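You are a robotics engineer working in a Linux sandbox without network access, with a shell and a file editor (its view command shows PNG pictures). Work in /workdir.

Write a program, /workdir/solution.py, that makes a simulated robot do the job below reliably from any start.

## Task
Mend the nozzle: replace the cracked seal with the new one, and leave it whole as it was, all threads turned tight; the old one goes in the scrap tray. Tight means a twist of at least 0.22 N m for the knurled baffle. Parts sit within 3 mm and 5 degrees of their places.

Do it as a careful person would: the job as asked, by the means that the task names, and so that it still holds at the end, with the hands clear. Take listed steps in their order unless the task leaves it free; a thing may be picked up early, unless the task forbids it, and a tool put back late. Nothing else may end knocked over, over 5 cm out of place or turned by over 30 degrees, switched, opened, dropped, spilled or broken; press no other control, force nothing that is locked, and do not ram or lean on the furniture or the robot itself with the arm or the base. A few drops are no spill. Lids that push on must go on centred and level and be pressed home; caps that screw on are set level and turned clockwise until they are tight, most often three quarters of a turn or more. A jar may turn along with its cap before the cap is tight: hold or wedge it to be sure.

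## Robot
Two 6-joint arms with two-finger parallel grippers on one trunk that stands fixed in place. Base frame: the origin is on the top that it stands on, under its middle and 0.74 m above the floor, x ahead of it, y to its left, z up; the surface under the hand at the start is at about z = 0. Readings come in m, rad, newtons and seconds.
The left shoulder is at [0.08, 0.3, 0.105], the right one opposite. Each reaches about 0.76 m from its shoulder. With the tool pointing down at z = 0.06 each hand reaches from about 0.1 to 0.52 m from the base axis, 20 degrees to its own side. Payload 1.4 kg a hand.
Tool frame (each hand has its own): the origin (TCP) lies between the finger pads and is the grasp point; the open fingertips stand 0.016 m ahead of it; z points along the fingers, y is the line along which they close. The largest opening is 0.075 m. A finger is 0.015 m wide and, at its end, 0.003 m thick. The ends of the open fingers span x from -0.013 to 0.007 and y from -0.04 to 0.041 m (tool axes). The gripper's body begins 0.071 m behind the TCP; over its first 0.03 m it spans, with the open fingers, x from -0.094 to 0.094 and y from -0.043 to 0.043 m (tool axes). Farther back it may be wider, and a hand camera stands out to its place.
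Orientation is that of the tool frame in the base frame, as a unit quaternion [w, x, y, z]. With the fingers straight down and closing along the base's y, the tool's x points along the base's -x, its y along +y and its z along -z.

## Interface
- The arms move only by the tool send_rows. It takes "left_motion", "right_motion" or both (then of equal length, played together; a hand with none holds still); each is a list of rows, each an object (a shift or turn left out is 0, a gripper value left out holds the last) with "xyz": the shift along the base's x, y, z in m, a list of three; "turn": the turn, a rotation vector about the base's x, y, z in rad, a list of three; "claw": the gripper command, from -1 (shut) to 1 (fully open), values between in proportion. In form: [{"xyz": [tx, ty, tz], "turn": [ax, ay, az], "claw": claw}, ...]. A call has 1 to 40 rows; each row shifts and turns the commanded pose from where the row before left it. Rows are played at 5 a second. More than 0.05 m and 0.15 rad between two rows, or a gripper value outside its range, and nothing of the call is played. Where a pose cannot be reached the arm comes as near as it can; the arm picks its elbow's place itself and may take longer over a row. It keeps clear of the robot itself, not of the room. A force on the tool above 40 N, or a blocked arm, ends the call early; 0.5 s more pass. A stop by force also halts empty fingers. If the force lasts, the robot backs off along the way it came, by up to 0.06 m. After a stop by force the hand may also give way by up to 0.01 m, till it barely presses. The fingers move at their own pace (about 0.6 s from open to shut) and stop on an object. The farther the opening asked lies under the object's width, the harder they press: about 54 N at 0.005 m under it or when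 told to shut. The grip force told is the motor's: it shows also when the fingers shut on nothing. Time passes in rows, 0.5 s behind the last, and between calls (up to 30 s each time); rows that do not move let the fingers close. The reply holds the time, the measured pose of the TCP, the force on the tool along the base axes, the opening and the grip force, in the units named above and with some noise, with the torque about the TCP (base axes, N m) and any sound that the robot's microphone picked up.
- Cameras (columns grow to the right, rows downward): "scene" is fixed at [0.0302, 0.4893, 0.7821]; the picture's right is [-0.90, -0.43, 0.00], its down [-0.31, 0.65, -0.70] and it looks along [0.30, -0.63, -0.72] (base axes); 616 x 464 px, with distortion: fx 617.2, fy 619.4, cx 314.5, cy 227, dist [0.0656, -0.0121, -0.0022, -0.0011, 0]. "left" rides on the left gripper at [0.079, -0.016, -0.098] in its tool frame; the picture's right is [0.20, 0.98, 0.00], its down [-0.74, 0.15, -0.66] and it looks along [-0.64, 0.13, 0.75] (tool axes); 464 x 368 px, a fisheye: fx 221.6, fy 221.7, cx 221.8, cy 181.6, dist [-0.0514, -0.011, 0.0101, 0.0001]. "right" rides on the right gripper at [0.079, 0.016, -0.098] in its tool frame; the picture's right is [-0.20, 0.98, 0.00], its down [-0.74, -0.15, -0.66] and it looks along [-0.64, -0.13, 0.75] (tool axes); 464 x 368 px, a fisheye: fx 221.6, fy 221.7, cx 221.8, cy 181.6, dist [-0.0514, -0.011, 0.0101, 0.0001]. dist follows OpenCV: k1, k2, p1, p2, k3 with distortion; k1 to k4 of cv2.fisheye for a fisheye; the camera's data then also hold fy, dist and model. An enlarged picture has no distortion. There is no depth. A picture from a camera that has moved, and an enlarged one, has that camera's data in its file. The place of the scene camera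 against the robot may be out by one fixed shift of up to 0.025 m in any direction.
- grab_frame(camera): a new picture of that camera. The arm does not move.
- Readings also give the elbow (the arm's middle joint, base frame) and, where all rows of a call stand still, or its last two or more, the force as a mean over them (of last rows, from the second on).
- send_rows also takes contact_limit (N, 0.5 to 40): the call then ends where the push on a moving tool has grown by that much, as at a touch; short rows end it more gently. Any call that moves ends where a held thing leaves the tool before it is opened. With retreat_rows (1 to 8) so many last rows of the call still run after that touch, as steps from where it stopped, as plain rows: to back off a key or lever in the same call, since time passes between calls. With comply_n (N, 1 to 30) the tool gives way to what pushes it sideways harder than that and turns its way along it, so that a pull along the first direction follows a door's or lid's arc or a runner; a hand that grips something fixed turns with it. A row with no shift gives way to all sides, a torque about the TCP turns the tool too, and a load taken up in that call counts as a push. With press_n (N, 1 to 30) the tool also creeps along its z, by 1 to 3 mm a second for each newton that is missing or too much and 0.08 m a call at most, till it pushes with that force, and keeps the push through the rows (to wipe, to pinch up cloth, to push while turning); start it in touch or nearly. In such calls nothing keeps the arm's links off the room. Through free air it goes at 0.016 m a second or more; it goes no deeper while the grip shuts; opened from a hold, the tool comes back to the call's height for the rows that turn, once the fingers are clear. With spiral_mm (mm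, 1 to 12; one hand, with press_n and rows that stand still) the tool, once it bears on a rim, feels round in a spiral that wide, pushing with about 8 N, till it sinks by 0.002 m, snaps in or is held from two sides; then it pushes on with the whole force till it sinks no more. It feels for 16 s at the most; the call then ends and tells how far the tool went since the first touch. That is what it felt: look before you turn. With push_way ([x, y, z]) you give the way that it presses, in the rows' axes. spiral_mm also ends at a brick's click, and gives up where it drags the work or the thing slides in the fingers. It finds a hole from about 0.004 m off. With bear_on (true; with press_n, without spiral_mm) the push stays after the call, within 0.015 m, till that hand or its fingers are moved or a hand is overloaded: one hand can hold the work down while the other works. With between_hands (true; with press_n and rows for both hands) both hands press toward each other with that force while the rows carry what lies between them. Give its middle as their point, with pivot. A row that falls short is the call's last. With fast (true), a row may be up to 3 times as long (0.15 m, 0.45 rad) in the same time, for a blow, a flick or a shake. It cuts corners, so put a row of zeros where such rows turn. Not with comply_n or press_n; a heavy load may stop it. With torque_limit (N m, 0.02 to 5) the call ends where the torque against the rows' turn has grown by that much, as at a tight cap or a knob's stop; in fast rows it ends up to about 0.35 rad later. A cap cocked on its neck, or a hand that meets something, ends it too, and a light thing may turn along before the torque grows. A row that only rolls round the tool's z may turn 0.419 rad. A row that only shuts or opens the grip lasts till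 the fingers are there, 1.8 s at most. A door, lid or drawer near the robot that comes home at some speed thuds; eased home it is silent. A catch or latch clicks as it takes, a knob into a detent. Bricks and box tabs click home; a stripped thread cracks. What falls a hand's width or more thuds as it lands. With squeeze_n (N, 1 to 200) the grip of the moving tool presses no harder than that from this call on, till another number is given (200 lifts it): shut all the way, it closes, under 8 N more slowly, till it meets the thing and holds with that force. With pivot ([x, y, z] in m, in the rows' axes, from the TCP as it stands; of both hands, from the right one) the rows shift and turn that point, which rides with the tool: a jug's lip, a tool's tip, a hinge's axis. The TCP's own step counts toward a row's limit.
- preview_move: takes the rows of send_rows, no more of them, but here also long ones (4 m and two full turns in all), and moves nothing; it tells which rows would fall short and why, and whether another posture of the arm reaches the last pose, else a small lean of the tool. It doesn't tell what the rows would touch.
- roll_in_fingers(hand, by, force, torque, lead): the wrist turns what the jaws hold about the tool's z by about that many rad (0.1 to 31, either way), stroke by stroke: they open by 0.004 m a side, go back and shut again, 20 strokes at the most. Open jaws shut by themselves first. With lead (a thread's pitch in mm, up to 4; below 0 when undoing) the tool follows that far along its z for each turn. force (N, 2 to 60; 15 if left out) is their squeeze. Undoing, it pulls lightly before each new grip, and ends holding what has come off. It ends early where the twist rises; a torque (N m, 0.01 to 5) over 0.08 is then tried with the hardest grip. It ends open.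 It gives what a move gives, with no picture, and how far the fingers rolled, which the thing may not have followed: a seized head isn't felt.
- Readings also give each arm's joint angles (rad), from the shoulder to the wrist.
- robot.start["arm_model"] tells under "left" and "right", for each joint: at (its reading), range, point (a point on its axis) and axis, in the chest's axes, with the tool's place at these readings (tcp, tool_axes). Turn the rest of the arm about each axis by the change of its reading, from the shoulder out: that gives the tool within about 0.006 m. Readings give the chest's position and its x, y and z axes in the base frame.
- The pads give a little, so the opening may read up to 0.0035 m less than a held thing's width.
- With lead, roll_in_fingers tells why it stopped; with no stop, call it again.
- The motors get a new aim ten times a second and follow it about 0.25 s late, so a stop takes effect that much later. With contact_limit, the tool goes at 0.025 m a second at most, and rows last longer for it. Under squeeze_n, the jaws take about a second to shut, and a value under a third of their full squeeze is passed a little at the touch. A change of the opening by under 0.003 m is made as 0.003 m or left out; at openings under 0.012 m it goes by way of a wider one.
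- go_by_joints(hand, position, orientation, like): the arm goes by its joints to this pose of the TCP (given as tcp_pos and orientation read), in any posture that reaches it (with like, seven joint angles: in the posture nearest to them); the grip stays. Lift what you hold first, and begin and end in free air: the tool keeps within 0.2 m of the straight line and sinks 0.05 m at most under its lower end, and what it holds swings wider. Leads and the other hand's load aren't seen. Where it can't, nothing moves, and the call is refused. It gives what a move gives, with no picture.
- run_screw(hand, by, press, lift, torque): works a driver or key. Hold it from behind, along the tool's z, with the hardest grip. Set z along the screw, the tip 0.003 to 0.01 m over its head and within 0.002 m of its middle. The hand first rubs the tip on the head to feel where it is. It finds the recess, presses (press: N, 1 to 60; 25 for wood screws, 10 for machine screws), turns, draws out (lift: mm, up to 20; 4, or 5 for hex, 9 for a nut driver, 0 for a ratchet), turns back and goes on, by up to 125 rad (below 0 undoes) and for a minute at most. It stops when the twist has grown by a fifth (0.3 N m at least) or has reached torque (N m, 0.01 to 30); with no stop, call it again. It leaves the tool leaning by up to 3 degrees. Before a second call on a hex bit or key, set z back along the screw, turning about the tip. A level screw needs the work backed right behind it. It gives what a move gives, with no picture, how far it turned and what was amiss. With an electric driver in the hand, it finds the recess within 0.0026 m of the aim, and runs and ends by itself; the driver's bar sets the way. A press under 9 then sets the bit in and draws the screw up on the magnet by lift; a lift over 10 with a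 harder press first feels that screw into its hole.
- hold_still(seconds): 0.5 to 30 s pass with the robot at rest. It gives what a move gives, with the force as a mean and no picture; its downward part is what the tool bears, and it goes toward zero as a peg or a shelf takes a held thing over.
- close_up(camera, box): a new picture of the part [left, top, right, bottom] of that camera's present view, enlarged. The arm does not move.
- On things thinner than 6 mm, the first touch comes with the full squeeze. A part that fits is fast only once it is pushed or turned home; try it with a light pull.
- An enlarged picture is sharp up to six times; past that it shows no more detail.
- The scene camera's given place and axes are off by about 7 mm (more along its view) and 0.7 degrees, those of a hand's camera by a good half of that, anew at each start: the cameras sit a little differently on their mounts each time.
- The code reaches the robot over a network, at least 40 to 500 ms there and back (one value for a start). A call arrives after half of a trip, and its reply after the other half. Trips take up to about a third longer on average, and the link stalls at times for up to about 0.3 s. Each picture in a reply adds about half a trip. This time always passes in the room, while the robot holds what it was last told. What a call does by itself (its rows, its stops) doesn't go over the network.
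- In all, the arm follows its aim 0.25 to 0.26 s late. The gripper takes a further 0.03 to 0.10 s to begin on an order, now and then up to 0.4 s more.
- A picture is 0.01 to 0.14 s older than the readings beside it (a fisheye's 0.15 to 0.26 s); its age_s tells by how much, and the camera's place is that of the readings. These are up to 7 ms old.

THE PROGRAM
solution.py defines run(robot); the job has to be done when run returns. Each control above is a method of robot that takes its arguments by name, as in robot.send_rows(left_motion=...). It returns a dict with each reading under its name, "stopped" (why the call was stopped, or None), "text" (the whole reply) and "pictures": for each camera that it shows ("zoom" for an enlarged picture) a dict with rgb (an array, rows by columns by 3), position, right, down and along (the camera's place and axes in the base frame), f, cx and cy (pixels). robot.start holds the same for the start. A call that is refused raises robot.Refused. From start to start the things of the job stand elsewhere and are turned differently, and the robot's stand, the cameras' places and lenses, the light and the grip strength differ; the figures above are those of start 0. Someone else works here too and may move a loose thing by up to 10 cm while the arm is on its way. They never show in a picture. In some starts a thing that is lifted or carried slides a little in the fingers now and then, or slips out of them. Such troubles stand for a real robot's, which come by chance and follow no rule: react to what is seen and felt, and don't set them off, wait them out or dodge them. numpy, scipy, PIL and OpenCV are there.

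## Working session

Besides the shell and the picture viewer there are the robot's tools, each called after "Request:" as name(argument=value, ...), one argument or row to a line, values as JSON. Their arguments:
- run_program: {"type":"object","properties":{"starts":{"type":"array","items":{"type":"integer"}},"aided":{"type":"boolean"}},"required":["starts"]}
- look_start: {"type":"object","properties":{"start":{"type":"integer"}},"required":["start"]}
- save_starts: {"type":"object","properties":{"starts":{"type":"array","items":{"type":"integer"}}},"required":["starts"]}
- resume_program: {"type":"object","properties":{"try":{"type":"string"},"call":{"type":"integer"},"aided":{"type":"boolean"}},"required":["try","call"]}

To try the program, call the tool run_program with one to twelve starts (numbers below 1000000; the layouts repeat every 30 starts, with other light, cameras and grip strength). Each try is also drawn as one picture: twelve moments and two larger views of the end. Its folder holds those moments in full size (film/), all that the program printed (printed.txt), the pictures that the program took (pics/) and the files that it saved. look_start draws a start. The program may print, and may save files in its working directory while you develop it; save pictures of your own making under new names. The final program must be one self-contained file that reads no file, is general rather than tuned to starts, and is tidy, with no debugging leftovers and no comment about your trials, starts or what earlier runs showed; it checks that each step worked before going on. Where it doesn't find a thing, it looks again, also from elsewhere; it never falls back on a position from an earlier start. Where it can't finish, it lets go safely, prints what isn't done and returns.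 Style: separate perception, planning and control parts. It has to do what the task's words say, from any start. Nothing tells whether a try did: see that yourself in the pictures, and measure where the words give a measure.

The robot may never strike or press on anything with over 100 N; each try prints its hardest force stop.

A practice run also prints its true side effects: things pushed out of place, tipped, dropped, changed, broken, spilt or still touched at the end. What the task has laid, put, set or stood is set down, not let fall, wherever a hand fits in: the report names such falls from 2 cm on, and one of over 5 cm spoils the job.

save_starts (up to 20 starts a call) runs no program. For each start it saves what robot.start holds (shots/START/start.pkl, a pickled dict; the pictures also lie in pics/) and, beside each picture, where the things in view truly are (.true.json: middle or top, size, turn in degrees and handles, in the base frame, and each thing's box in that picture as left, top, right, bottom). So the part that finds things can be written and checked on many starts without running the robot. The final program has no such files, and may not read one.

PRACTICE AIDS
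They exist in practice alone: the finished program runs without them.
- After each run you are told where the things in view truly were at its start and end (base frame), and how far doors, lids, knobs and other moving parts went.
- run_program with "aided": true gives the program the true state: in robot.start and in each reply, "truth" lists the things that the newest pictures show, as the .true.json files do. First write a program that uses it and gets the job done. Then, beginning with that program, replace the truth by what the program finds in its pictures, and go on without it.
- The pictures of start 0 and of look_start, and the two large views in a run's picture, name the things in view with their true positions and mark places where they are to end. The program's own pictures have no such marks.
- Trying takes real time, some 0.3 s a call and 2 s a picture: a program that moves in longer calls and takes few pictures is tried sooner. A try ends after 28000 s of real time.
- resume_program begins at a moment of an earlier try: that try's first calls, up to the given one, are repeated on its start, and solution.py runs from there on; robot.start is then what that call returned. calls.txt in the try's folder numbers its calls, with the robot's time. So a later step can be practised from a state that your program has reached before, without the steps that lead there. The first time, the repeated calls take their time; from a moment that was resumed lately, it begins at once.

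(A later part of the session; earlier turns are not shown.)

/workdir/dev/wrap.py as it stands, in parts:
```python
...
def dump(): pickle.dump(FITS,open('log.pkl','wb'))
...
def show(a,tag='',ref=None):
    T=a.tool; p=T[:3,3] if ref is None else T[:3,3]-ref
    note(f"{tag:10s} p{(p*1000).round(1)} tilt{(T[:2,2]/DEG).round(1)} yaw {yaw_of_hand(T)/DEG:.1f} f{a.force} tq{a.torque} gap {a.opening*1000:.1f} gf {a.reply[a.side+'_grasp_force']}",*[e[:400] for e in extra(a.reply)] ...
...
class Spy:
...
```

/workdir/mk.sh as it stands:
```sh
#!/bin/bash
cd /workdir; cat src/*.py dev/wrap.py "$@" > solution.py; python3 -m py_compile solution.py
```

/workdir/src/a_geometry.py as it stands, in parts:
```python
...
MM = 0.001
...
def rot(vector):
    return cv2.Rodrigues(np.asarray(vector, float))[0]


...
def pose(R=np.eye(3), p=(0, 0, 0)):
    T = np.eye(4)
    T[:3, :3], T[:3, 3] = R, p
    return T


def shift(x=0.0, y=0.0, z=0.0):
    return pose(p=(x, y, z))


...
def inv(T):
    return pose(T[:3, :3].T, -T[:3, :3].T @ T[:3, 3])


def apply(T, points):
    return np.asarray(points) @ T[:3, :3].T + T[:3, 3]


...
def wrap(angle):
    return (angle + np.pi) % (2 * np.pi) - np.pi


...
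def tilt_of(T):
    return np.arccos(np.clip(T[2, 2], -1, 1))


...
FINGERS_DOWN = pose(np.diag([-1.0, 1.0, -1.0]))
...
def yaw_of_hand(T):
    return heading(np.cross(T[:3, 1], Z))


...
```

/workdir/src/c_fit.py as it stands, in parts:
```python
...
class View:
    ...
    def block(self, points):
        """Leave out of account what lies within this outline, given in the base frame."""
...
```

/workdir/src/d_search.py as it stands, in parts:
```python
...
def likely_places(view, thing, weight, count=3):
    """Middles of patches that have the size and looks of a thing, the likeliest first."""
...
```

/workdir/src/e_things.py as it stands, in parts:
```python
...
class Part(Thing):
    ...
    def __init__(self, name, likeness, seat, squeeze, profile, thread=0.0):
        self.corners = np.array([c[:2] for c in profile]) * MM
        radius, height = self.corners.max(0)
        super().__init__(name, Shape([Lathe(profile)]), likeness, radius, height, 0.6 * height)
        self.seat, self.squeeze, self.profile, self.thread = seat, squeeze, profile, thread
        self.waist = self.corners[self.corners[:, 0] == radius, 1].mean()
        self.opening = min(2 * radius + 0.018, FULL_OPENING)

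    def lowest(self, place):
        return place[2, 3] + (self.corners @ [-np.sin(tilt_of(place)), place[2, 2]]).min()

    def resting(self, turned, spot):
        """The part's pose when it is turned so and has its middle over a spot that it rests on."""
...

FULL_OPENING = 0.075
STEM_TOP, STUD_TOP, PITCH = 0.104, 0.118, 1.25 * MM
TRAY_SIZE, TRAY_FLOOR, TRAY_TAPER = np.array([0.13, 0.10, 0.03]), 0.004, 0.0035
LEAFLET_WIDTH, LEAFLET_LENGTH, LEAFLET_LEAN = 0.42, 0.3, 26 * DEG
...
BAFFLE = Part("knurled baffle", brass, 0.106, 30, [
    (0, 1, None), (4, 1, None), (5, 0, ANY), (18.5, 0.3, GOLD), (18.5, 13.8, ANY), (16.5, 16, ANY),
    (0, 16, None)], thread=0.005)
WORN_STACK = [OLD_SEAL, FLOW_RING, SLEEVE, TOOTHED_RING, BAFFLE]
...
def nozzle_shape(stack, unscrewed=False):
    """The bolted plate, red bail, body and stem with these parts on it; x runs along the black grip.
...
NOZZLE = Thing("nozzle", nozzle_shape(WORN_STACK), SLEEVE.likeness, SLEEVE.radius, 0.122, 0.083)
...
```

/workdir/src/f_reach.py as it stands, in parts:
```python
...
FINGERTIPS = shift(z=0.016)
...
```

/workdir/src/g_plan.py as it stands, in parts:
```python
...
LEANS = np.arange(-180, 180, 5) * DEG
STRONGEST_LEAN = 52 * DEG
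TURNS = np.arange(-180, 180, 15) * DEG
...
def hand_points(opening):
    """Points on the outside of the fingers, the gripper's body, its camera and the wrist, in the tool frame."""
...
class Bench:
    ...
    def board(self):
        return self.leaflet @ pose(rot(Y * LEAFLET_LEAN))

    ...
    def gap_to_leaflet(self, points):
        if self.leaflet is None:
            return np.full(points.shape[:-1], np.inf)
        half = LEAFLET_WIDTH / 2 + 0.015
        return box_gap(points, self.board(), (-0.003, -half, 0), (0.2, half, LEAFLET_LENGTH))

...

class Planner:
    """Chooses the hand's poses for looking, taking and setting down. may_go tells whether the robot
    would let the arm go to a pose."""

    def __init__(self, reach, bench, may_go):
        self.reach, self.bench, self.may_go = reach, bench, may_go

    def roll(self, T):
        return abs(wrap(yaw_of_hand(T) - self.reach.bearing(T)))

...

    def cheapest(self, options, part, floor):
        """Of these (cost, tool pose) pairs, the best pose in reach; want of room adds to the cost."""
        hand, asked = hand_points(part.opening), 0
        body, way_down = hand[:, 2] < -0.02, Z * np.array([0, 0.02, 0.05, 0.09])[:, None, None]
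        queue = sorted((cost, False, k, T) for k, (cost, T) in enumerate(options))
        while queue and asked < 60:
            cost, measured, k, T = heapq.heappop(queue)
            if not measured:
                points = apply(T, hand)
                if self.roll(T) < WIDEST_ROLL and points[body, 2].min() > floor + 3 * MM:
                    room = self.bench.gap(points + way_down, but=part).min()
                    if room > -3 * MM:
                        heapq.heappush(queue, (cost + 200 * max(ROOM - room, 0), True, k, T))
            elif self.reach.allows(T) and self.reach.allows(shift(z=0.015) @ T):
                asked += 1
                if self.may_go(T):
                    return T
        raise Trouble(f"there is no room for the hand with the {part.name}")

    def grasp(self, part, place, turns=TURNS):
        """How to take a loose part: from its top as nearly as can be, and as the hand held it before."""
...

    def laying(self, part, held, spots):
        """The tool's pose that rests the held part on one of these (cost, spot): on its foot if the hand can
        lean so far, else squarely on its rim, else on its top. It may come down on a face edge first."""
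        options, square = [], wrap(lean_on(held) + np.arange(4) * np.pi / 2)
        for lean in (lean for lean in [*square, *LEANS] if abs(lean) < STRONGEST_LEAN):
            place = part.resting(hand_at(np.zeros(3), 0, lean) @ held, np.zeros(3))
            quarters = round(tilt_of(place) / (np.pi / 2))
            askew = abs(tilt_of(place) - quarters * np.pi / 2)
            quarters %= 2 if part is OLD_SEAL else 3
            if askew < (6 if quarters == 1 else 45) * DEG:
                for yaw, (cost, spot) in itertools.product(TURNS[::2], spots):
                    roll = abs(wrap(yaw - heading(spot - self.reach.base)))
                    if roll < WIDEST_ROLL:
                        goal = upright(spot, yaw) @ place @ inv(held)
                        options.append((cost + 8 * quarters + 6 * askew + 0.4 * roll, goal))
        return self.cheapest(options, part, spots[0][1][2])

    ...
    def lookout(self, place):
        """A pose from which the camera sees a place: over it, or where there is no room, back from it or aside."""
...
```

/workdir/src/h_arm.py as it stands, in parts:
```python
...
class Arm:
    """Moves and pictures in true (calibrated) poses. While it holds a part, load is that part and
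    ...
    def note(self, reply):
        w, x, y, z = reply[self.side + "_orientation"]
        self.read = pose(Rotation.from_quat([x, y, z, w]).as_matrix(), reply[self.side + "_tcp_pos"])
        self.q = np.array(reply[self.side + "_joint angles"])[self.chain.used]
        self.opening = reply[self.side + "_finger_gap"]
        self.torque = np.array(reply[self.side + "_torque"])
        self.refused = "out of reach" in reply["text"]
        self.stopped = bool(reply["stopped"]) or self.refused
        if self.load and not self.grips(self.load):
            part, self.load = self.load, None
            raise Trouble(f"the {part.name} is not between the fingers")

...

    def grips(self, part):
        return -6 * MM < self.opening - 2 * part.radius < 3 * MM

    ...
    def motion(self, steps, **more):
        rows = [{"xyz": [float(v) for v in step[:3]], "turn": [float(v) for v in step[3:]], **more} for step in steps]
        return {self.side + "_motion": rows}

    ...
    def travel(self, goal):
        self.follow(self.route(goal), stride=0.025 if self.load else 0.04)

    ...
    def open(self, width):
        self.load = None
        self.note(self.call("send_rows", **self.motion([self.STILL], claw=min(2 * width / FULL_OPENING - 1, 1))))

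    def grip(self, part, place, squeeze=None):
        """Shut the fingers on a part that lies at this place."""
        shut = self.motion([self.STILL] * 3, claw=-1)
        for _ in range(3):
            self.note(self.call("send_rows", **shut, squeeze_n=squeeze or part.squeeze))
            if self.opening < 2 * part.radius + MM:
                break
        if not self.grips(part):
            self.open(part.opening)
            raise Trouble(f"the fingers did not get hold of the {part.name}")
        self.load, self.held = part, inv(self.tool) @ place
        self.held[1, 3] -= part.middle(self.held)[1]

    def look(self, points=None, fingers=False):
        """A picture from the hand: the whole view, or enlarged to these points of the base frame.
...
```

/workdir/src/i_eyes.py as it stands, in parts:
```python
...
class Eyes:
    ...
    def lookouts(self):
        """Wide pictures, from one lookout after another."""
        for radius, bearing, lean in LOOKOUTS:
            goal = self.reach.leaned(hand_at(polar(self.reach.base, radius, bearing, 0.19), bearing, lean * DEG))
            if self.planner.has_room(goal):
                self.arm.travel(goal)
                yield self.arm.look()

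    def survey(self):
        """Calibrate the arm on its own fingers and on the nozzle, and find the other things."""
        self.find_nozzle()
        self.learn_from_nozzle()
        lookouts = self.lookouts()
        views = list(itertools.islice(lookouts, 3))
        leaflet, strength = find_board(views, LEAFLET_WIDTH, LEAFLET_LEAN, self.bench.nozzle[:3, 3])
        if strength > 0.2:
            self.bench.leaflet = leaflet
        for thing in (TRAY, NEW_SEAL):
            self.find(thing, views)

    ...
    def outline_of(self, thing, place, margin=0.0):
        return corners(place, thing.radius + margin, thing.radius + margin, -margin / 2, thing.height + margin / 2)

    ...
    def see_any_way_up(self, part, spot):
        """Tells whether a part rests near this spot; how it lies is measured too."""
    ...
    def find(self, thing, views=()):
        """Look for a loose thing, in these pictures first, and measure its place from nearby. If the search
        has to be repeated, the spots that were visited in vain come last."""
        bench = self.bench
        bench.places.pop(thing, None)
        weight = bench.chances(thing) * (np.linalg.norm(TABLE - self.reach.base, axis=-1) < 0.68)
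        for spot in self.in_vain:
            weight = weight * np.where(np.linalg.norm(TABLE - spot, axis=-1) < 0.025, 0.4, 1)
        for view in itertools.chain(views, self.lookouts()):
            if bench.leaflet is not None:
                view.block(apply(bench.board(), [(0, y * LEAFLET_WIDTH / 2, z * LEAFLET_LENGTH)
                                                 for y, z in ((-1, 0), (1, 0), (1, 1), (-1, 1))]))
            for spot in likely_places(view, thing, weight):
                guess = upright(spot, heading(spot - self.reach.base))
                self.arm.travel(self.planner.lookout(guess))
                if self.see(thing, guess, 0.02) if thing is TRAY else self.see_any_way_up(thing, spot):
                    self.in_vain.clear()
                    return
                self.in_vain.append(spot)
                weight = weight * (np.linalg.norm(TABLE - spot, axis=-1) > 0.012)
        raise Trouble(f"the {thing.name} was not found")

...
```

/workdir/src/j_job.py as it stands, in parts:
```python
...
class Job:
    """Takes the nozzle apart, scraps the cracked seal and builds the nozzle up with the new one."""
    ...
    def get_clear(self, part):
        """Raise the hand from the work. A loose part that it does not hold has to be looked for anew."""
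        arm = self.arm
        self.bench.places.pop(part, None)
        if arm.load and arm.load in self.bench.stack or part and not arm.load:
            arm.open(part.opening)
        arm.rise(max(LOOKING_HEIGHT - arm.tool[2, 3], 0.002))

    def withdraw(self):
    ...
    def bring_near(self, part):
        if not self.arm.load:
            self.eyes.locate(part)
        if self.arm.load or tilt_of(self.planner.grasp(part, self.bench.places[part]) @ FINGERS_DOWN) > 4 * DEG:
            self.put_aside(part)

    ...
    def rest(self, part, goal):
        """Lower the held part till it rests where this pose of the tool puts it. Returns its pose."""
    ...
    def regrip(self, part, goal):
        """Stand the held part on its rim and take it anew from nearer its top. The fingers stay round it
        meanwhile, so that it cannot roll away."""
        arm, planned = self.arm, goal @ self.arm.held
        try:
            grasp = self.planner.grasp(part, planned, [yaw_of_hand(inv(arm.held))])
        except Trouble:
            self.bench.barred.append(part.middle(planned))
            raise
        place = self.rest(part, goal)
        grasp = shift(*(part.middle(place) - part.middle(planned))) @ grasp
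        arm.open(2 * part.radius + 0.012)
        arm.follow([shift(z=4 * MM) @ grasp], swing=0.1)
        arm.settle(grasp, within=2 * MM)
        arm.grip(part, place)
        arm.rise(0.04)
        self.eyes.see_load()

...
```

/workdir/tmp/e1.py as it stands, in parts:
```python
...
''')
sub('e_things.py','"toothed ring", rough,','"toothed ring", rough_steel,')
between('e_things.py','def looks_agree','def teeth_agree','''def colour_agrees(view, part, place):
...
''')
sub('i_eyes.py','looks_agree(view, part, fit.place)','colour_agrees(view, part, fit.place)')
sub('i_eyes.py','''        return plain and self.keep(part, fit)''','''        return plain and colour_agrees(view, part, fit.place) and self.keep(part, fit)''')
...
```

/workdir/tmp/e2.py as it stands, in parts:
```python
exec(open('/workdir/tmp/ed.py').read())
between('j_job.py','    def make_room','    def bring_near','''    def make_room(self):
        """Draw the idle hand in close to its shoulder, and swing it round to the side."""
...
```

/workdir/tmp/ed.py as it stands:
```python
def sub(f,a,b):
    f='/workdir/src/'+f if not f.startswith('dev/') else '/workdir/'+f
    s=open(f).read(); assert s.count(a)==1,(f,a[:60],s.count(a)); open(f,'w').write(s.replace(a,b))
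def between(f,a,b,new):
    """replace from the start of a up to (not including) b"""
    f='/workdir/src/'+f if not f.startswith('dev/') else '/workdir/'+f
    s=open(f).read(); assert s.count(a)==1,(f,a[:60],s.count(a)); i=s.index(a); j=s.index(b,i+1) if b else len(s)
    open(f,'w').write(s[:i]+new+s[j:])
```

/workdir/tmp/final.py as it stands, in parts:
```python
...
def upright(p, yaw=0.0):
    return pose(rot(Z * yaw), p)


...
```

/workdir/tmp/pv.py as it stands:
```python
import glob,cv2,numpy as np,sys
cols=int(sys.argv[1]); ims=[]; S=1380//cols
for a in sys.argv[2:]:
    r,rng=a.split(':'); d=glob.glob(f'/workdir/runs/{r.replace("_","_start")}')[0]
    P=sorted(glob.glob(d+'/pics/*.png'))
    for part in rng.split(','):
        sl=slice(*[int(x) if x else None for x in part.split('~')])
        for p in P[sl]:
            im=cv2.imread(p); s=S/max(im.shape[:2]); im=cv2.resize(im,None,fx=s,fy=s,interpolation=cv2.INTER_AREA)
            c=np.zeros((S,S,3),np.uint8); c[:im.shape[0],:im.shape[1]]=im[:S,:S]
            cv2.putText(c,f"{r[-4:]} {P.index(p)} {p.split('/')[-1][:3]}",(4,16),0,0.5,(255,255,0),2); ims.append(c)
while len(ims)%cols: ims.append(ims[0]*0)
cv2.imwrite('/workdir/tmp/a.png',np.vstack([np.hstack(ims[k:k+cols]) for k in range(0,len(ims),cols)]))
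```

View /workdir/tmp/a.png

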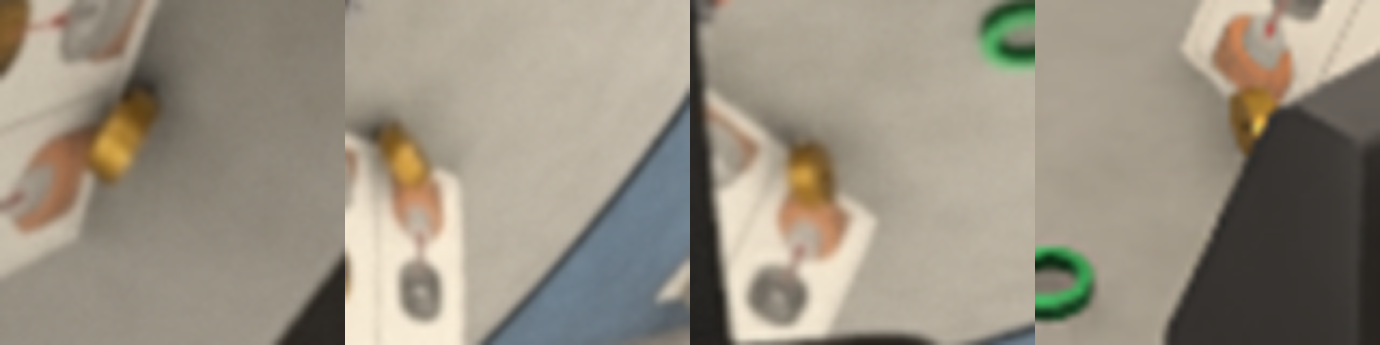

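```bash
cd /workdir && cat dev/wrap.py; echo ------; cat dev/res.py; echo ------; cat dev/t7.py | head -60; sed -n 1,200p src/a_geometry.py | grep -n "^def \|^class \|    def \|^[A-Z]" 
```

```text
# ---------------------------------------------------------------- development only
import pickle, time, traceback, sys
np.set_printoptions(precision=2,suppress=True,linewidth=200)
FITS=[]; LOG=open('dev.txt','w'); TRUTH={}; CLOCK=[0,0]; JOB=[]; LIMIT=[2500]
def note(*a):
    LOG.write(f"[{CLOCK[0]:3d} {CLOCK[1]:6.1f}] "+' '.join(str(x) for x in a)+'\n'); LOG.flush()
def dump(): pickle.dump(FITS,open('log.pkl','wb'))
def extra(r): return [l for l in r['text'].split('\n') if l and not l.startswith(('left_','right_','chest','time_s','right joints','left joints','truth'))]
def show(a,tag='',ref=None):
    T=a.tool; p=T[:3,3] if ref is None else T[:3,3]-ref
    note(f"{tag:10s} p{(p*1000).round(1)} tilt{(T[:2,2]/DEG).round(1)} yaw {yaw_of_hand(T)/DEG:.1f} f{a.force} tq{a.torque} gap {a.opening*1000:.1f} gf {a.reply[a.side+'_grasp_force']}",*[e[:400] for e in extra(a.reply)])
def true_of(name):
    t=TRUTH.get(name)
    return t and f"true{(np.array([*t['centre'][:2],t['foot_top_z'][0]])*1000).round()} yaw {t['yaw']} tilt {t['tilt']}"
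def brief(T): return f"{(T[:3,3]*1000).round(1)} tilt{(T[:2,2]/DEG).round(1)} yaw {heading(T[:3,0])/DEG:.0f}"
class Spy:
    def __init__(s,r): s.r=r; s.start=r.start; s.Refused=r.Refused
    def __getattr__(s,k):
        f=getattr(s.r,k)
        def g(**kw):
            if CLOCK[1]>LIMIT[0]: raise RuntimeError('dev time limit')
            r=f(**kw); CLOCK[0]+=1; CLOCK[1]=r.get('time_s',CLOCK[1])
            if k in('grab_frame','close_up'):
                TRUTH.update({t['name']:t for t in r.get('truth') or [] if 'centre' in t})
            elif k=='preview_move':
                if 'fall short' in r['text']: note('   preview',r['text'][28:90])
            elif extra(r) and not r['stopped']: note('   text',[e[:160] for e in extra(r)])
            elif r['stopped']: note('   stop',k,{a:b for a,b in kw.items() if 'motion' not in a},[e[:60] for e in extra(r)],'z',r['right_tcp_pos'][2],'f',r['right_force'],'gap',r['right_finger_gap'])
            return r
        return g
def spy(cls,name,after):
    f=getattr(cls,name)
    def g(self,*a,**k):
        r=f(self,*a,**k); after(self,r,*a,**k); return r
    setattr(cls,name,g)
def announce(cls,name):
    f=getattr(cls,name)
    def g(self,*a,**k):
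        note('==',name,*[x.name for x in a if isinstance(x,Thing)])
        try: return f(self,*a,**k)
        except Trouble as e:
            if not hasattr(e,'said'): note('!!',name,e,'gap',JOB[0].arm.opening); e.said=1
            raise
    setattr(cls,name,g)
def on_look(a,v,*x,**k):
    v.entry=dict(tag=sys._getframe(2).f_code.co_name+'/'+sys._getframe(3).f_code.co_name,call=CLOCK[0],pic={**v.lens,'rgb':cv2.imencode('.png',v.rgb)[1]},blocked=np.packbits(v.blocked),cam=v.pose,tool=a.tool,gap=a.opening,read=a.read,q=a.q,held=a.held if a.load else None,load=a.load and a.load.name,fits=[],truth=dict(TRUTH),n=len(FITS))
    FITS.append(v.entry)
spy(Arm,'look',on_look)
_note=Arm.note
def anote(a,r): a.reply=r; a.force=np.array(r[a.side+'_force']); _note(a,r)
Arm.note=anote
_init=Fit.__init__
def init(self,view,shape,*a,**k): _init(self,view,shape,*a,**k); self.view=view; self.shape=shape
Fit.__init__=init
def record(b):
    if b is not None and hasattr(b.view,'entry'):
        name=next((t.name for t in WORN_STACK+[NEW_SEAL,TRAY] if t.shape is b.shape),'nozzle' if b.shape.lathes else 'fingers')
        pts,_,_,_,b.shown=b.shape.outline(inv(b.in_camera)[:3,3]); b.uv=b.view.pixels(apply(b.in_camera,pts))
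        b.view.entry['fits'].append(dict(uv=b.uv,shown=b.shown,support=b.support,place=b.place,score=b.score,name=name))
        note(f"   fit #{b.view.entry['n']} {name} {b.score:.2f}",brief(b.place),f'T{tilt_of(b.place)/DEG:.0f}',true_of(name) or '')
    return b
_best=best_of
def best_of(fits,enough=1.0):
    b=_best(fits,enough)
    return b if sys._getframe(2).f_code.co_name in('<genexpr>','fit_any_way_up') else record(b)
_any=fit_any_way_up
def fit_any_way_up(*a,**k): return record(_any(*a,**k))
for n in ('put_aside','scrap','put_on','tighten','take_off','pick_up','set_down','regrip','slide_on','get_clear','unscrew','withdraw'): announce(Job,n)
for n in ('find',): announce(Eyes,n)
_cheap=Planner.cheapest
def cheap(self,options,part,floor):
    t=time.process_time(); T=_cheap(self,options,part,floor); t=time.process_time()-t
    if t>1.5 or tilt_of(T@FINGERS_DOWN)>.3: note(f'   plan {len(options)} cpu {t:.1f}',brief(T@FINGERS_DOWN))
    return T
Planner.cheapest=cheap
spy(Arm,'grip',lambda a,r,*x,**k:show(a,'grip'))
spy(Arm,'lower',lambda a,r,*x,**k:show(a,f'short {r*1000:.1f}'))
spy(Eyes,'see_load',lambda e,r,*x:note('   held',brief(FINGERS_DOWN@e.arm.held)))
spy(Eyes,'survey',lambda e,r:note('   dq',e.calibration.state[:6]/DEG,'nozzle',brief(e.bench.nozzle),true_of('flow ring'),'leaflet',e.bench.leaflet is not None and brief(e.bench.leaflet),true_of('leaflet')))
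_jinit=Job.__init__
def jinit(self,r): _jinit(self,r); JOB.append(self)
Job.__init__=jinit
_run=run
def after_job(job): pass
def run(robot):
    t=time.process_time()
    try: _run(Spy(robot)); after_job(JOB[0])
    except Exception: print(traceback.format_exc()[-900:])
    finally: dump(); print(f'calls {CLOCK[0]} pics {len(FITS)} sim {CLOCK[1]:.0f} cpu {time.process_time()-t:.0f}')
def _nip(j,r,*a): note('   nip',r,j.arm.torque)
spy(Job,'nip_up',_nip)
_follow=Arm.follow
def _f(a,path,*x,**k):
    r=_follow(a,path,*x,**k)
    if JOB and JOB[0].steps and JOB[0].steps[0][0].startswith('turn') and a.load: show(a,'turn',JOB[0].bench.nozzle[:3,3])
    return r
Arm.follow=_f
------
# usage: res.py run  -> troubles per start
import sys,glob,re
for d in sorted(glob.glob(f'/workdir/runs/{sys.argv[1]}_*')):
    L=open(d+'/dev.txt').read().split('\n'); want=False; out=[]; prev=''
    for l in L:
        if '>>>>' in l or '!!' in l:
            if l[13:60]!=prev: out.append(l[:120])
            prev=l[13:60]; want=True
        elif want and ('== pick_up' in l or '== take_off' in l): out.append('    '+re.sub(r'tilt\[.*?\] yaw \S+ ','',last[16:170])); want=False
        if ' fit ' in l: last=l
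    if out: print('##',d.split('/')[-1]); print('\n'.join(out))
------
# drop injection: open the fingers part way through some carries
LIMIT[0]=2500
def _inject():
    follow=Arm.follow; state=dict(rng=None,seen=set())
    def g(arm,path,stride=0.03,swing=0.13,fast=False,**limits):
        if state['rng'] is None: state['rng']=np.random.default_rng(int(abs(arm.q.sum())*1e6)+SEED)
        rng=state['rng']
        if arm.load and stride==0.025:
            key=(arm.load.name,JOB[0].steps[0][0] if JOB[0].steps else '')
            if key not in state['seen']:
                state['seen'].add(key)
                if rng.random()<RATE:
                    steps=arm.steps_through(path,stride,swing); high=0; z=arm.read[2,3]
                    for high,s in enumerate(steps):
                        z+=s[2]
                        if z>.15: break
                    k=min(high+int(rng.integers(1,5)),len(steps))
                    rows=arm.motion(steps[:k+1]+[arm.STILL]*5); r=rows['right_motion']
                    ax=unit(np.r_[rng.normal(size=2),0])
                    for row in r[max(k-2,0):k+1]: row['turn']=list(np.array(row['turn'])*.3+ax*.2)
                    for row in r[k:]: row['claw']=1
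                    arm.robot.send_rows(**rows,fast=True); note('>>>> dropped',key)
                    arm.note(arm.robot.send_rows(**arm.motion([arm.STILL]*5,claw=-1)))
        return follow(arm,path,stride,swing,fast,**limits)
    Arm.follow=g
_inject()
14:MM = 0.001
15:DEG = np.pi / 180
16:X, Y, Z = np.eye(3)
19:def unit(v):
23:def rot(vector):
27:def rotvec(R):
31:def pose(R=np.eye(3), p=(0, 0, 0)):
37:def shift(x=0.0, y=0.0, z=0.0):
41:def upright(p, yaw=0.0):
45:def inv(T):
49:def apply(T, points):
53:def twist(x):
57:def untwist(T):
61:def gap_between(T, goal):
66:def blend(T, goal, share):
71:def nearest_rotation(M):
76:def wrap(angle):
80:def heading(v):
84:def tilt_of(T):
88:def apart(a, b):
93:def jacobian(function, size, step=1e-5):
98:FINGERS_DOWN = pose(np.diag([-1.0, 1.0, -1.0]))
101:def hand_at(p, yaw, lean=0.0):
106:def polar(centre, radius, bearing, z=0.0):
110:def lies_flat(place):
114:def levelled(place):
119:def yaw_of_hand(T):
123:def lean_on(held):
```

```bash
cd /workdir && sed -n '/^def hand_at/,/^class View/p' src/a_geometry.py; grep -n -A14 "def block" src/*.py | cut -d- -f3- ; grep -n -A8 "def shows" src/*.py | cut -d- -f3-; grep -n -A16 "^def likely_shifts" src/c_fit.py | cut -d- -f2-
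```

```text
def hand_at(p, yaw, lean=0.0):
    """Tool pose with the fingers down and the camera looking along yaw; they lean that way too."""
    return upright(p, yaw) @ pose(rot(-Y * lean)) @ FINGERS_DOWN


def polar(centre, radius, bearing, z=0.0):
    return np.array([centre[0] + radius * np.cos(bearing), centre[1] + radius * np.sin(bearing), z])


def lies_flat(place):
    return abs(place[2, 2]) > np.cos(6 * DEG)


def levelled(place):
    """The nearest pose that lies flat on its foot or on its top."""
    return upright(place[:3, 3], heading(place[:3, 0])) @ (FINGERS_DOWN if place[2, 2] < 0 else np.eye(4))


def yaw_of_hand(T):
    return heading(np.cross(T[:3, 1], Z))


def lean_on(held):
    """How far the hand leans from the axis of a part that has this pose in the tool frame."""
    return np.arctan2(-held[0, 2], -held[2, 2])


src/c_fit.py:46:    def block(self, points):
        """Leave out of account what lies within this outline, given in the base frame."""
        points = apply(inv(self.pose), points)
        corners = [self.pixels(np.linspace(a, b, 6)) for a, b in zip(points, np.roll(points, -1, 0))]
        polygon = [np.vstack(corners).round().astype(np.int32)]
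        cv2.fillPoly(self.blocked, polygon, 1)
        cv2.polylines(self.blocked, polygon, True, 1, 7)


def project_outline(view, T, points, tangent, normal):
    uv = view.pixels(apply(T, points))
    along = unit(view.pixels(apply(T, points + tangent * 1e-4)) - uv)
    across = np.c_[along[:, 1], -along[:, 0]]
    across *= np.sign(((view.pixels(apply(T, points + normal * 1e-4)) - uv) * across).sum(1))[:, None]
    return uv, along, across
src/c_fit.py:36:    def shows(self, uv):
        u, v = np.moveaxis(uv, -1, 0)
        inside = (u > 3) & (v > 3) & (u < self.width - 4) & (v < self.height - 4)
        return inside & (self.blocked[np.where(inside, v, 0).astype(int), np.where(inside, u, 0).astype(int)] == 0)

    def colours(self, uv):
        flat = uv.astype(np.float32).reshape(len(uv), -1, 2)
        found = cv2.remap(self.smooth, flat[..., 0], flat[..., 1], cv2.INTER_LINEAR, borderMode=cv2.BORDER_REPLICATE)
        return found.reshape(*uv.shape[:-1], 3)
141:def likely_shifts(view, shape, place, span, count):
    """Shifts of a place, up to span sideways and half of that in height, at which the picture best bears
    out the outline."""
    points, _, normal, cue, shown = shape.outline((inv(place) @ view.pose)[:3, 3])
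    used, levels = np.flatnonzero(shown)[::3], round(span / 0.012)
    shifts = np.mgrid[-span:span:MM, -span:span:MM, -levels:levels + 1].reshape(3, -1).T * [1, 1, 0.006]
    inner, outer = (view.pixels(apply(inv(view.pose), apply(place, points + side * normal)[used] + shifts[:, None]))
                    for side in (-0.75 * MM, 0.75 * MM))
    merit = np.clip(contrast(view, view.colours(inner), view.colours(outer), cue[used]), 0, 0.25)
    merit = (merit * view.shows(outer)).sum(1)
    for _ in range(count):
        best = shifts[merit.argmax()]
        merit[np.linalg.norm(shifts - best, axis=1) < 3 * MM] = 0
        yield shift(*best) @ place
```

Request:
save_starts(
  starts=[4022],
)

```text
shots/4022: start.pkl, pics/000_scene.true.json, pics/000_right.true.json, pics/000_left.true.json
```

```bash
cd /workdir && cat > dev/t9.py <<'E'
# resume after the baffle has been lost: survey anew and go on from there
def _resumed():
    first=pickle.load(open('/workdir/shots/4022/start.pkl','rb'))
    sinit=Spy.__init__
    def init(s,r): sinit(s,r); s.now=r.start; s.start=first
    Spy.__init__=init
    jinit=Job.__init__
    def g(job,r):
        jinit(job,r); job.arm.note(r.send_rows(**job.arm.motion([Arm.STILL])))
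        job.steps.pop(0); job.steps.pop(1); job.steps[:]=job.steps[:STEPS]
        WORN_STACK.remove(BAFFLE); job.bench.stack.remove(BAFFLE); NOZZLE.shape=nozzle_shape(WORN_STACK)
    Job.__init__=g
_resumed()
E
cat > tmp/x1.py <<'E'
STEPS=1
def after_job(job):
    arm,b=job.arm,job.bench
    p=upright((0.421,0.162,0))
    note('leaflet gap',b.gap_to_leaflet(np.array([[.421,.162,.018]])))
    arm.travel(job.planner.lookout(p)); show(arm,'lookout')
    arm.look(); arm.look(job.eyes.outline_of(BAFFLE,p,0.04))
    note(job.eyes.see_any_way_up(BAFFLE,p[:3,3])); note(TRUTH.get('leaflet'),TRUTH.get('knurled baffle'))
    pickle.dump((b.nozzle,b.leaflet,{k.name:v for k,v in b.places.items()},arm.calibration.state,arm.calibration.given_mount),open('bench.pkl','wb'))
E
./mk.sh dev/t9.py tmp/x1.py
```

```text
(no output)
```

Request:
resume_program(
  try="048_start4022",
  call=90,
  aided=true,
)

```text
start 4022: the program ran to its end; ended at 257 s after 39 calls; force stops 0; side effects: none; picture: runs/050_start4022/film.png
truly, at the start (base frame, m): new seal middle [0.267, 0.148, 0.006], turned -107.0 degrees; flow ring middle [0.28, -0.065, 0.054], turned -90.0 degrees; pattern sleeve middle [0.28, -0.065, 0.078], turned -90.0 degrees; toothed ring middle [0.28, -0.065, 0.1], turned -90.0 degrees; knurled baffle middle [0.28, -0.065, 0.114], turned -90.0 degrees; cracked seal middle [0.28, -0.065, 0.042], turned -90.0 degrees; scrap tray top [0.285, -0.305, 0.004], turned -90.0 degrees; scrap tray middle [0.285, -0.305, 0.015], turned -90.0 degrees; leaflet middle [0.501, 0.031, 0.133], turned -101.0 degrees
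truly, at the end (base frame, m): new seal middle [0.267, 0.148, 0.006], turned -107.0 degrees; knurled baffle middle [0.421, 0.162, 0.018], turned -110.0 degrees; scrap tray top [0.285, -0.305, 0.004], turned -90.0 degrees; leaflet middle [0.502, 0.03, 0.133], turned -101.0 degrees; gauge rest middle [0.325, 0.8, 0.01], turned -90.0 degrees; scrap tray middle [0.285, -0.305, 0.015], turned -90.0 degrees
The nozzle is mended.
calls 39 pics 17 sim 256 cpu 34
```

```bash
cd /workdir && tail -12 runs/050_start4022/dev.txt | cut -c1-700; python tmp/pv.py 3 050_4022:-6~
```

```text
[ 24  229.0] == find scrap tray
[ 27  234.0]    fit #10 scrap tray 0.75 [ 283.8 -308.1    1.1] tilt[-0.1  0.2] yaw 89 T0 true[ 285. -305.    0.] yaw -90.0 tilt 0
[ 27  234.0] == find new seal
[ 31  241.8]    fit #12 new seal 0.83 [262.  158.2  -0.4] tilt[-0.1 -0.6] yaw -0 T1 true[267. 148.   0.] yaw -107.0 tilt 0
[ 31  241.8]    dq [ 0.01  1.62  0.44 -2.39 -0.64  1.74] nozzle [279.1 -61.5   0.7] tilt[0. 0.] yaw -91 true[280. -65.  47.] yaw -90.0 tilt 0 leaflet [415.6  51.    0.7] tilt[0. 0.] yaw -11 true[502.  30.   0.] yaw -101.0 tilt 0
[ 31  241.8] == withdraw
[ 31  241.8] == get_clear
[ 33  250.1] leaflet gap [0.02]
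[ 35  256.1] lookout    p[360.9  87.5 163.4] tilt[14.  18.1] yaw 51.7 f[-4.1 -5.3 -1.5] tq[-0.05  0.05 -0.01] gap 55.2 gf 0.0
[ 39  256.1]    fit #16 nozzle 0.59 [409.4 172.6  19.8] tilt[ 53.9 -19.4] yaw 159 T91 
[ 39  256.1] True
[ 39  256.1] {'name': 'leaflet', 'centre': [0.502, 0.03, 0.133], 'size': [0.42, 0.193, 0.265], 'yaw': -101.0, 'tilt': 0, 'foot_top_z': [0.0, 0.265]} {'name': 'knurled baffle', 'centre': [0.421, 0.162, 0.018], 'size': [0.037, 0.037, 0.016], 'yaw': -110.0, 'tilt': 90, 'foot_top_z': [-0.006, 0.043]}
```

View /workdir/tmp/a.png

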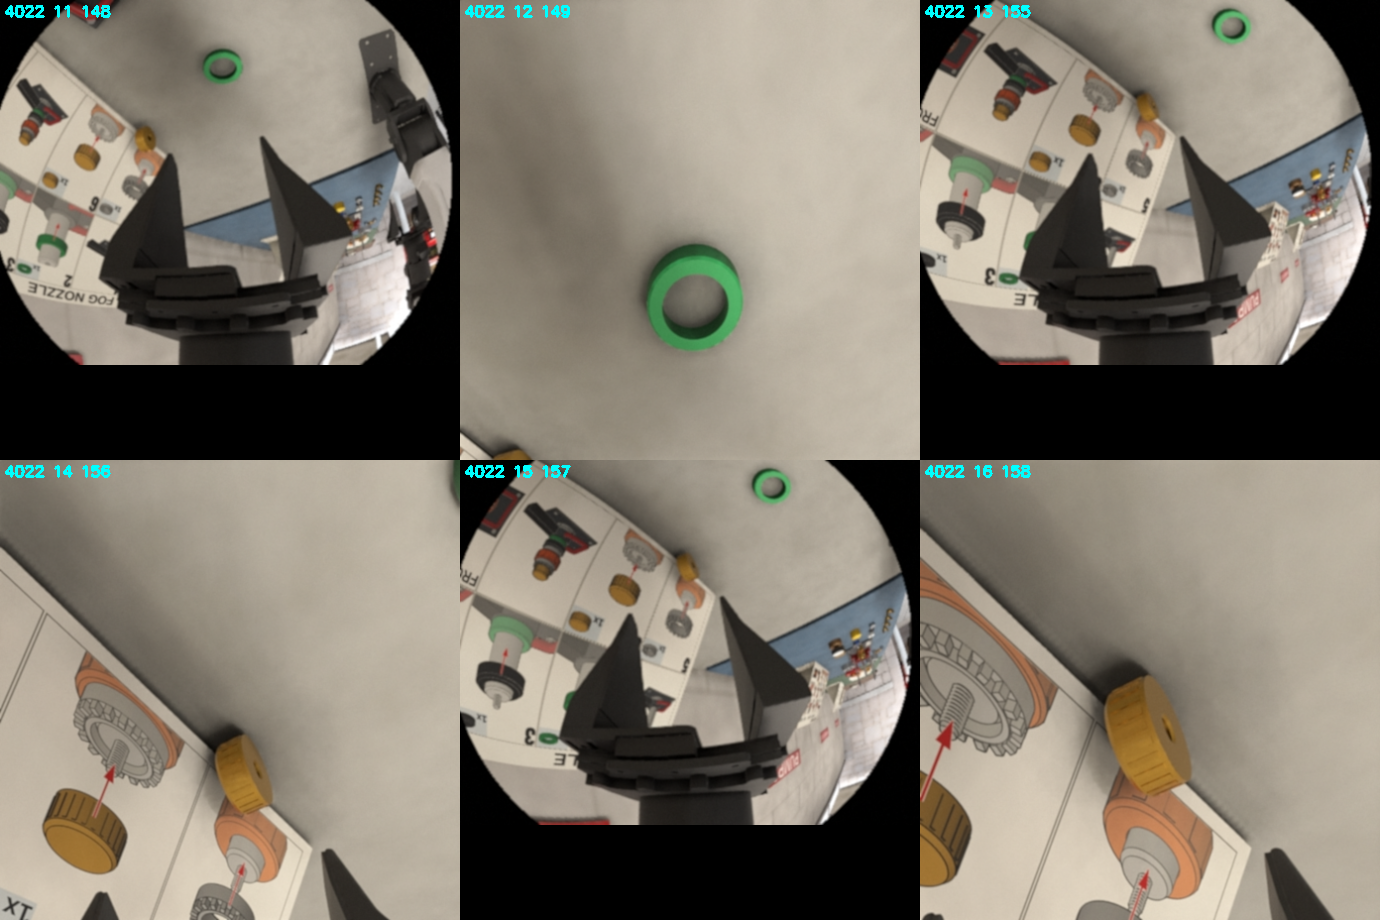

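```bash
cd /workdir && cat > tmp/e.py <<'E'
import sys; sys.path.insert(0,'/workdir/tmp')
from ed import *
sub('e_things.py','''        self.opening = min(2 * radius + 0.018, FULL_OPENING)
''','''        self.opening = min(2 * radius + 0.018, FULL_OPENING)

    def width(self, held):
        """What the fingers span when the part has this pose in the tool frame."""
        return self.height if by_faces(held) else 2 * self.radius
''')
sub('a_geometry.py','''def lean_on(held):''','''def by_faces(held):
    """Whether the fingers close along the axis of a part that has this pose in the tool frame."""
    return abs(held[1, 2]) > 0.7


def lean_on(held):''')
sub('h_arm.py','''        if self.load and not self.grips(self.load):''','''        if self.load and not self.grips(self.load.width(self.held)):''')
sub('h_arm.py','''    def grips(self, part):
        return -6 * MM < self.opening - 2 * part.radius < 3 * MM''','''    def grips(self, width):
        return -6 * MM < self.opening - width < 3 * MM''')
sub('h_arm.py','''        shut = self.motion([self.STILL] * 3, claw=-1)
''','''        shut, width = self.motion([self.STILL] * 3, claw=-1), part.width(inv(self.tool) @ place)
''')
sub('h_arm.py','''            if self.opening < 2 * part.radius + MM:
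                break
        if not self.grips(part):
            self.open(part.opening)''','''            if self.opening < width + MM:
                break
        if not self.grips(width):
            self.open(width + PLAY)''')
sub('e_things.py','''min(2 * radius + 0.018, FULL_OPENING)''','''min(2 * radius + PLAY, FULL_OPENING)''')
sub('e_things.py','''FULL_OPENING = 0.075
''','''FULL_OPENING, PLAY = 0.075, 0.018
''')
sub('g_plan.py','''class Planner:''','''def pinch_on(part, place, turn, side):
    """The tool's pose on the two faces of a part, coming over its rim at this turn about its axis."""
    middle = place @ upright(Z * part.height / 2, turn) @ pose(rot(X * side * np.pi / 2))
    return middle @ shift(z=0.021 - part.radius) @ inv(FINGERTIPS)


class Planner:''')
sub('g_plan.py','''    def cheapest(self, options, part, floor):
        """Of these (cost, tool pose) pairs, the best pose in reach; want of room adds to the cost."""
        hand, asked = hand_points(part.opening), 0''','''    def cheapest(self, options, part, floor, opening=None):
        """Of these (cost, tool pose) pairs, the best pose in reach; want of room adds to the cost."""
        hand, asked = hand_points(opening or part.opening), 0''')
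sub('g_plan.py','''    def laying(self, part, held, spots):''','''    def taking(self, part, place):
        """A grasp; or, for a part on its rim that the fingers do not get round, a pinch on its faces."""
        try:
            return self.grasp(part, place)
        except Trouble:
            pinches = (pinch_on(part, place, turn, side) for turn, side in itertools.product(LEANS, (-1, 1)))
            options = [(tilt + 0.3 * self.roll(T), T)
                       for T in pinches if (tilt := tilt_of(T @ FINGERS_DOWN)) < STRONGEST_LEAN]
            return self.cheapest(options, part, 0.0, part.height + PLAY)

    def laying(self, part, held, spots):''')
sub('g_plan.py','''        options, square = [], wrap(lean_on(held) + np.arange(4) * np.pi / 2)
        for lean in (lean for lean in [*square, *LEANS] if abs(lean) < STRONGEST_LEAN):''','''        options, square = [], wrap(lean_on(held) + np.arange(4) * np.pi / 2)
        leans = [0.0] if by_faces(held) else [lean for lean in [*square, *LEANS] if abs(lean) < STRONGEST_LEAN]
        for lean in leans:''')
sub('j_job.py','''tilt_of(self.planner.grasp(part, self.bench.places[part]) @ FINGERS_DOWN)''','''tilt_of(self.planner.taking(part, self.bench.places[part]) @ FINGERS_DOWN)''')
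sub('j_job.py','''        arm.open(part.opening)
        grip = inv(places[part]) @ self.planner.grasp(part, places[part])
''','''        grip = inv(places[part]) @ self.planner.taking(part, places[part])
        arm.open(part.width(inv(grip)) + PLAY)
''')
sub('j_job.py','''            grasp = self.planner.grasp(part, planned, [yaw_of_hand(inv(arm.held))])
''','''            grasp = self.planner.grasp(part, planned, TURNS if by_faces(arm.held) else [yaw_of_hand(inv(arm.held))])
''')
sub('j_job.py','''        arm.open(2 * part.radius + 0.012)
''','''        arm.open(part.opening if by_faces(arm.held) else 2 * part.radius + 0.012)
''')
sub('i_eyes.py','''    def survey(self):''','''    def without_leaflet(self, view, above=0.0):
        """The picture with the leaflet, which shows the parts too, blanked out from this height up."""
        if self.bench.leaflet is not None:
            half = LEAFLET_WIDTH / 2
            view.block(apply(self.bench.board(), [(0, -half, above), (0, half, above),
                                                  (0, half, LEAFLET_LENGTH), (0, -half, LEAFLET_LENGTH)]))
        return view

    def along_leaflet(self):
        """Wide pictures of the leaflet's foot, where a part that rolls may come to rest."""
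        for share in () if self.bench.leaflet is None else (0, 0.33, -0.33):
            self.arm.travel(self.planner.lookout(self.bench.leaflet @ shift(y=share * LEAFLET_WIDTH)))
            yield self.without_leaflet(self.arm.look(), 0.05)

    def survey(self):''')
between('i_eyes.py','''        for view in itertools.chain(views, self.lookouts()):''','''            for spot in likely_places(view, thing, weight):''','''        wide = map(self.without_leaflet, itertools.chain(views, self.lookouts()))
        for view in itertools.chain(wide, self.along_leaflet()):
''')
E
python tmp/e.py && awk 'length>120' src/*.py; cat > tmp/x1.py <<'E'
STEPS=2
E
sed -i 's/def cheap(self,options,part,floor):/def cheap(self,options,part,floor,*a):/; s/T=_cheap(self,options,part,floor)/T=_cheap(self,options,part,floor,*a)/; s/for t in WORN_STACK+\[NEW_SEAL,TRAY\]/for t in MENDED_STACK+[OLD_SEAL,TRAY]/' dev/wrap.py; ./mk.sh dev/t9.py tmp/x1.py
```

```text
(no output)
```

Request:
resume_program(
  try="048_start4022",
  call=90,
  aided=true,
)

```text
start 4022: the program ran to its end; ended at 413 s after 102 calls; force stops 1, the hardest at 50 N; side effects: none; picture: runs/051_start4022/film.png
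truly, at the start (base frame, m): new seal middle [0.267, 0.148, 0.006], turned -107.0 degrees; flow ring middle [0.28, -0.065, 0.054], turned -90.0 degrees; pattern sleeve middle [0.28, -0.065, 0.078], turned -90.0 degrees; toothed ring middle [0.28, -0.065, 0.1], turned -90.0 degrees; knurled baffle middle [0.28, -0.065, 0.114], turned -90.0 degrees; cracked seal middle [0.28, -0.065, 0.042], turned -90.0 degrees; scrap tray top [0.285, -0.305, 0.004], turned -90.0 degrees; scrap tray middle [0.285, -0.305, 0.015], turned -90.0 degrees; leaflet middle [0.501, 0.031, 0.133], turned -101.0 degrees
truly, at the end (base frame, m): new seal middle [0.267, 0.148, 0.006], turned -107.0 degrees; flow ring middle [0.28, -0.065, 0.054], turned -90.0 degrees; pattern sleeve middle [0.281, -0.066, 0.078], turned -89.0 degrees; toothed ring middle [0.281, -0.066, 0.1], turned -89.0 degrees; knurled baffle middle [0.263, 0.074, 0.008], turned -69.0 degrees; cracked seal middle [0.28, -0.065, 0.041], turned -90.0 degrees; scrap tray top [0.285, -0.305, 0.004], turned -90.0 degrees; scrap tray middle [0.285, -0.305, 0.015], turned -90.0 degrees; gauge rest middle [0.325, 0.8, 0.01], turned -90.0 degrees; leaflet middle [0.508, 0.029, 0.133], turned -102.0 degrees
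Trying to take off the knurled baffle: the arm was stopped on its way.
The nozzle is mended.
calls 102 pics 32 sim 413 cpu 98
```

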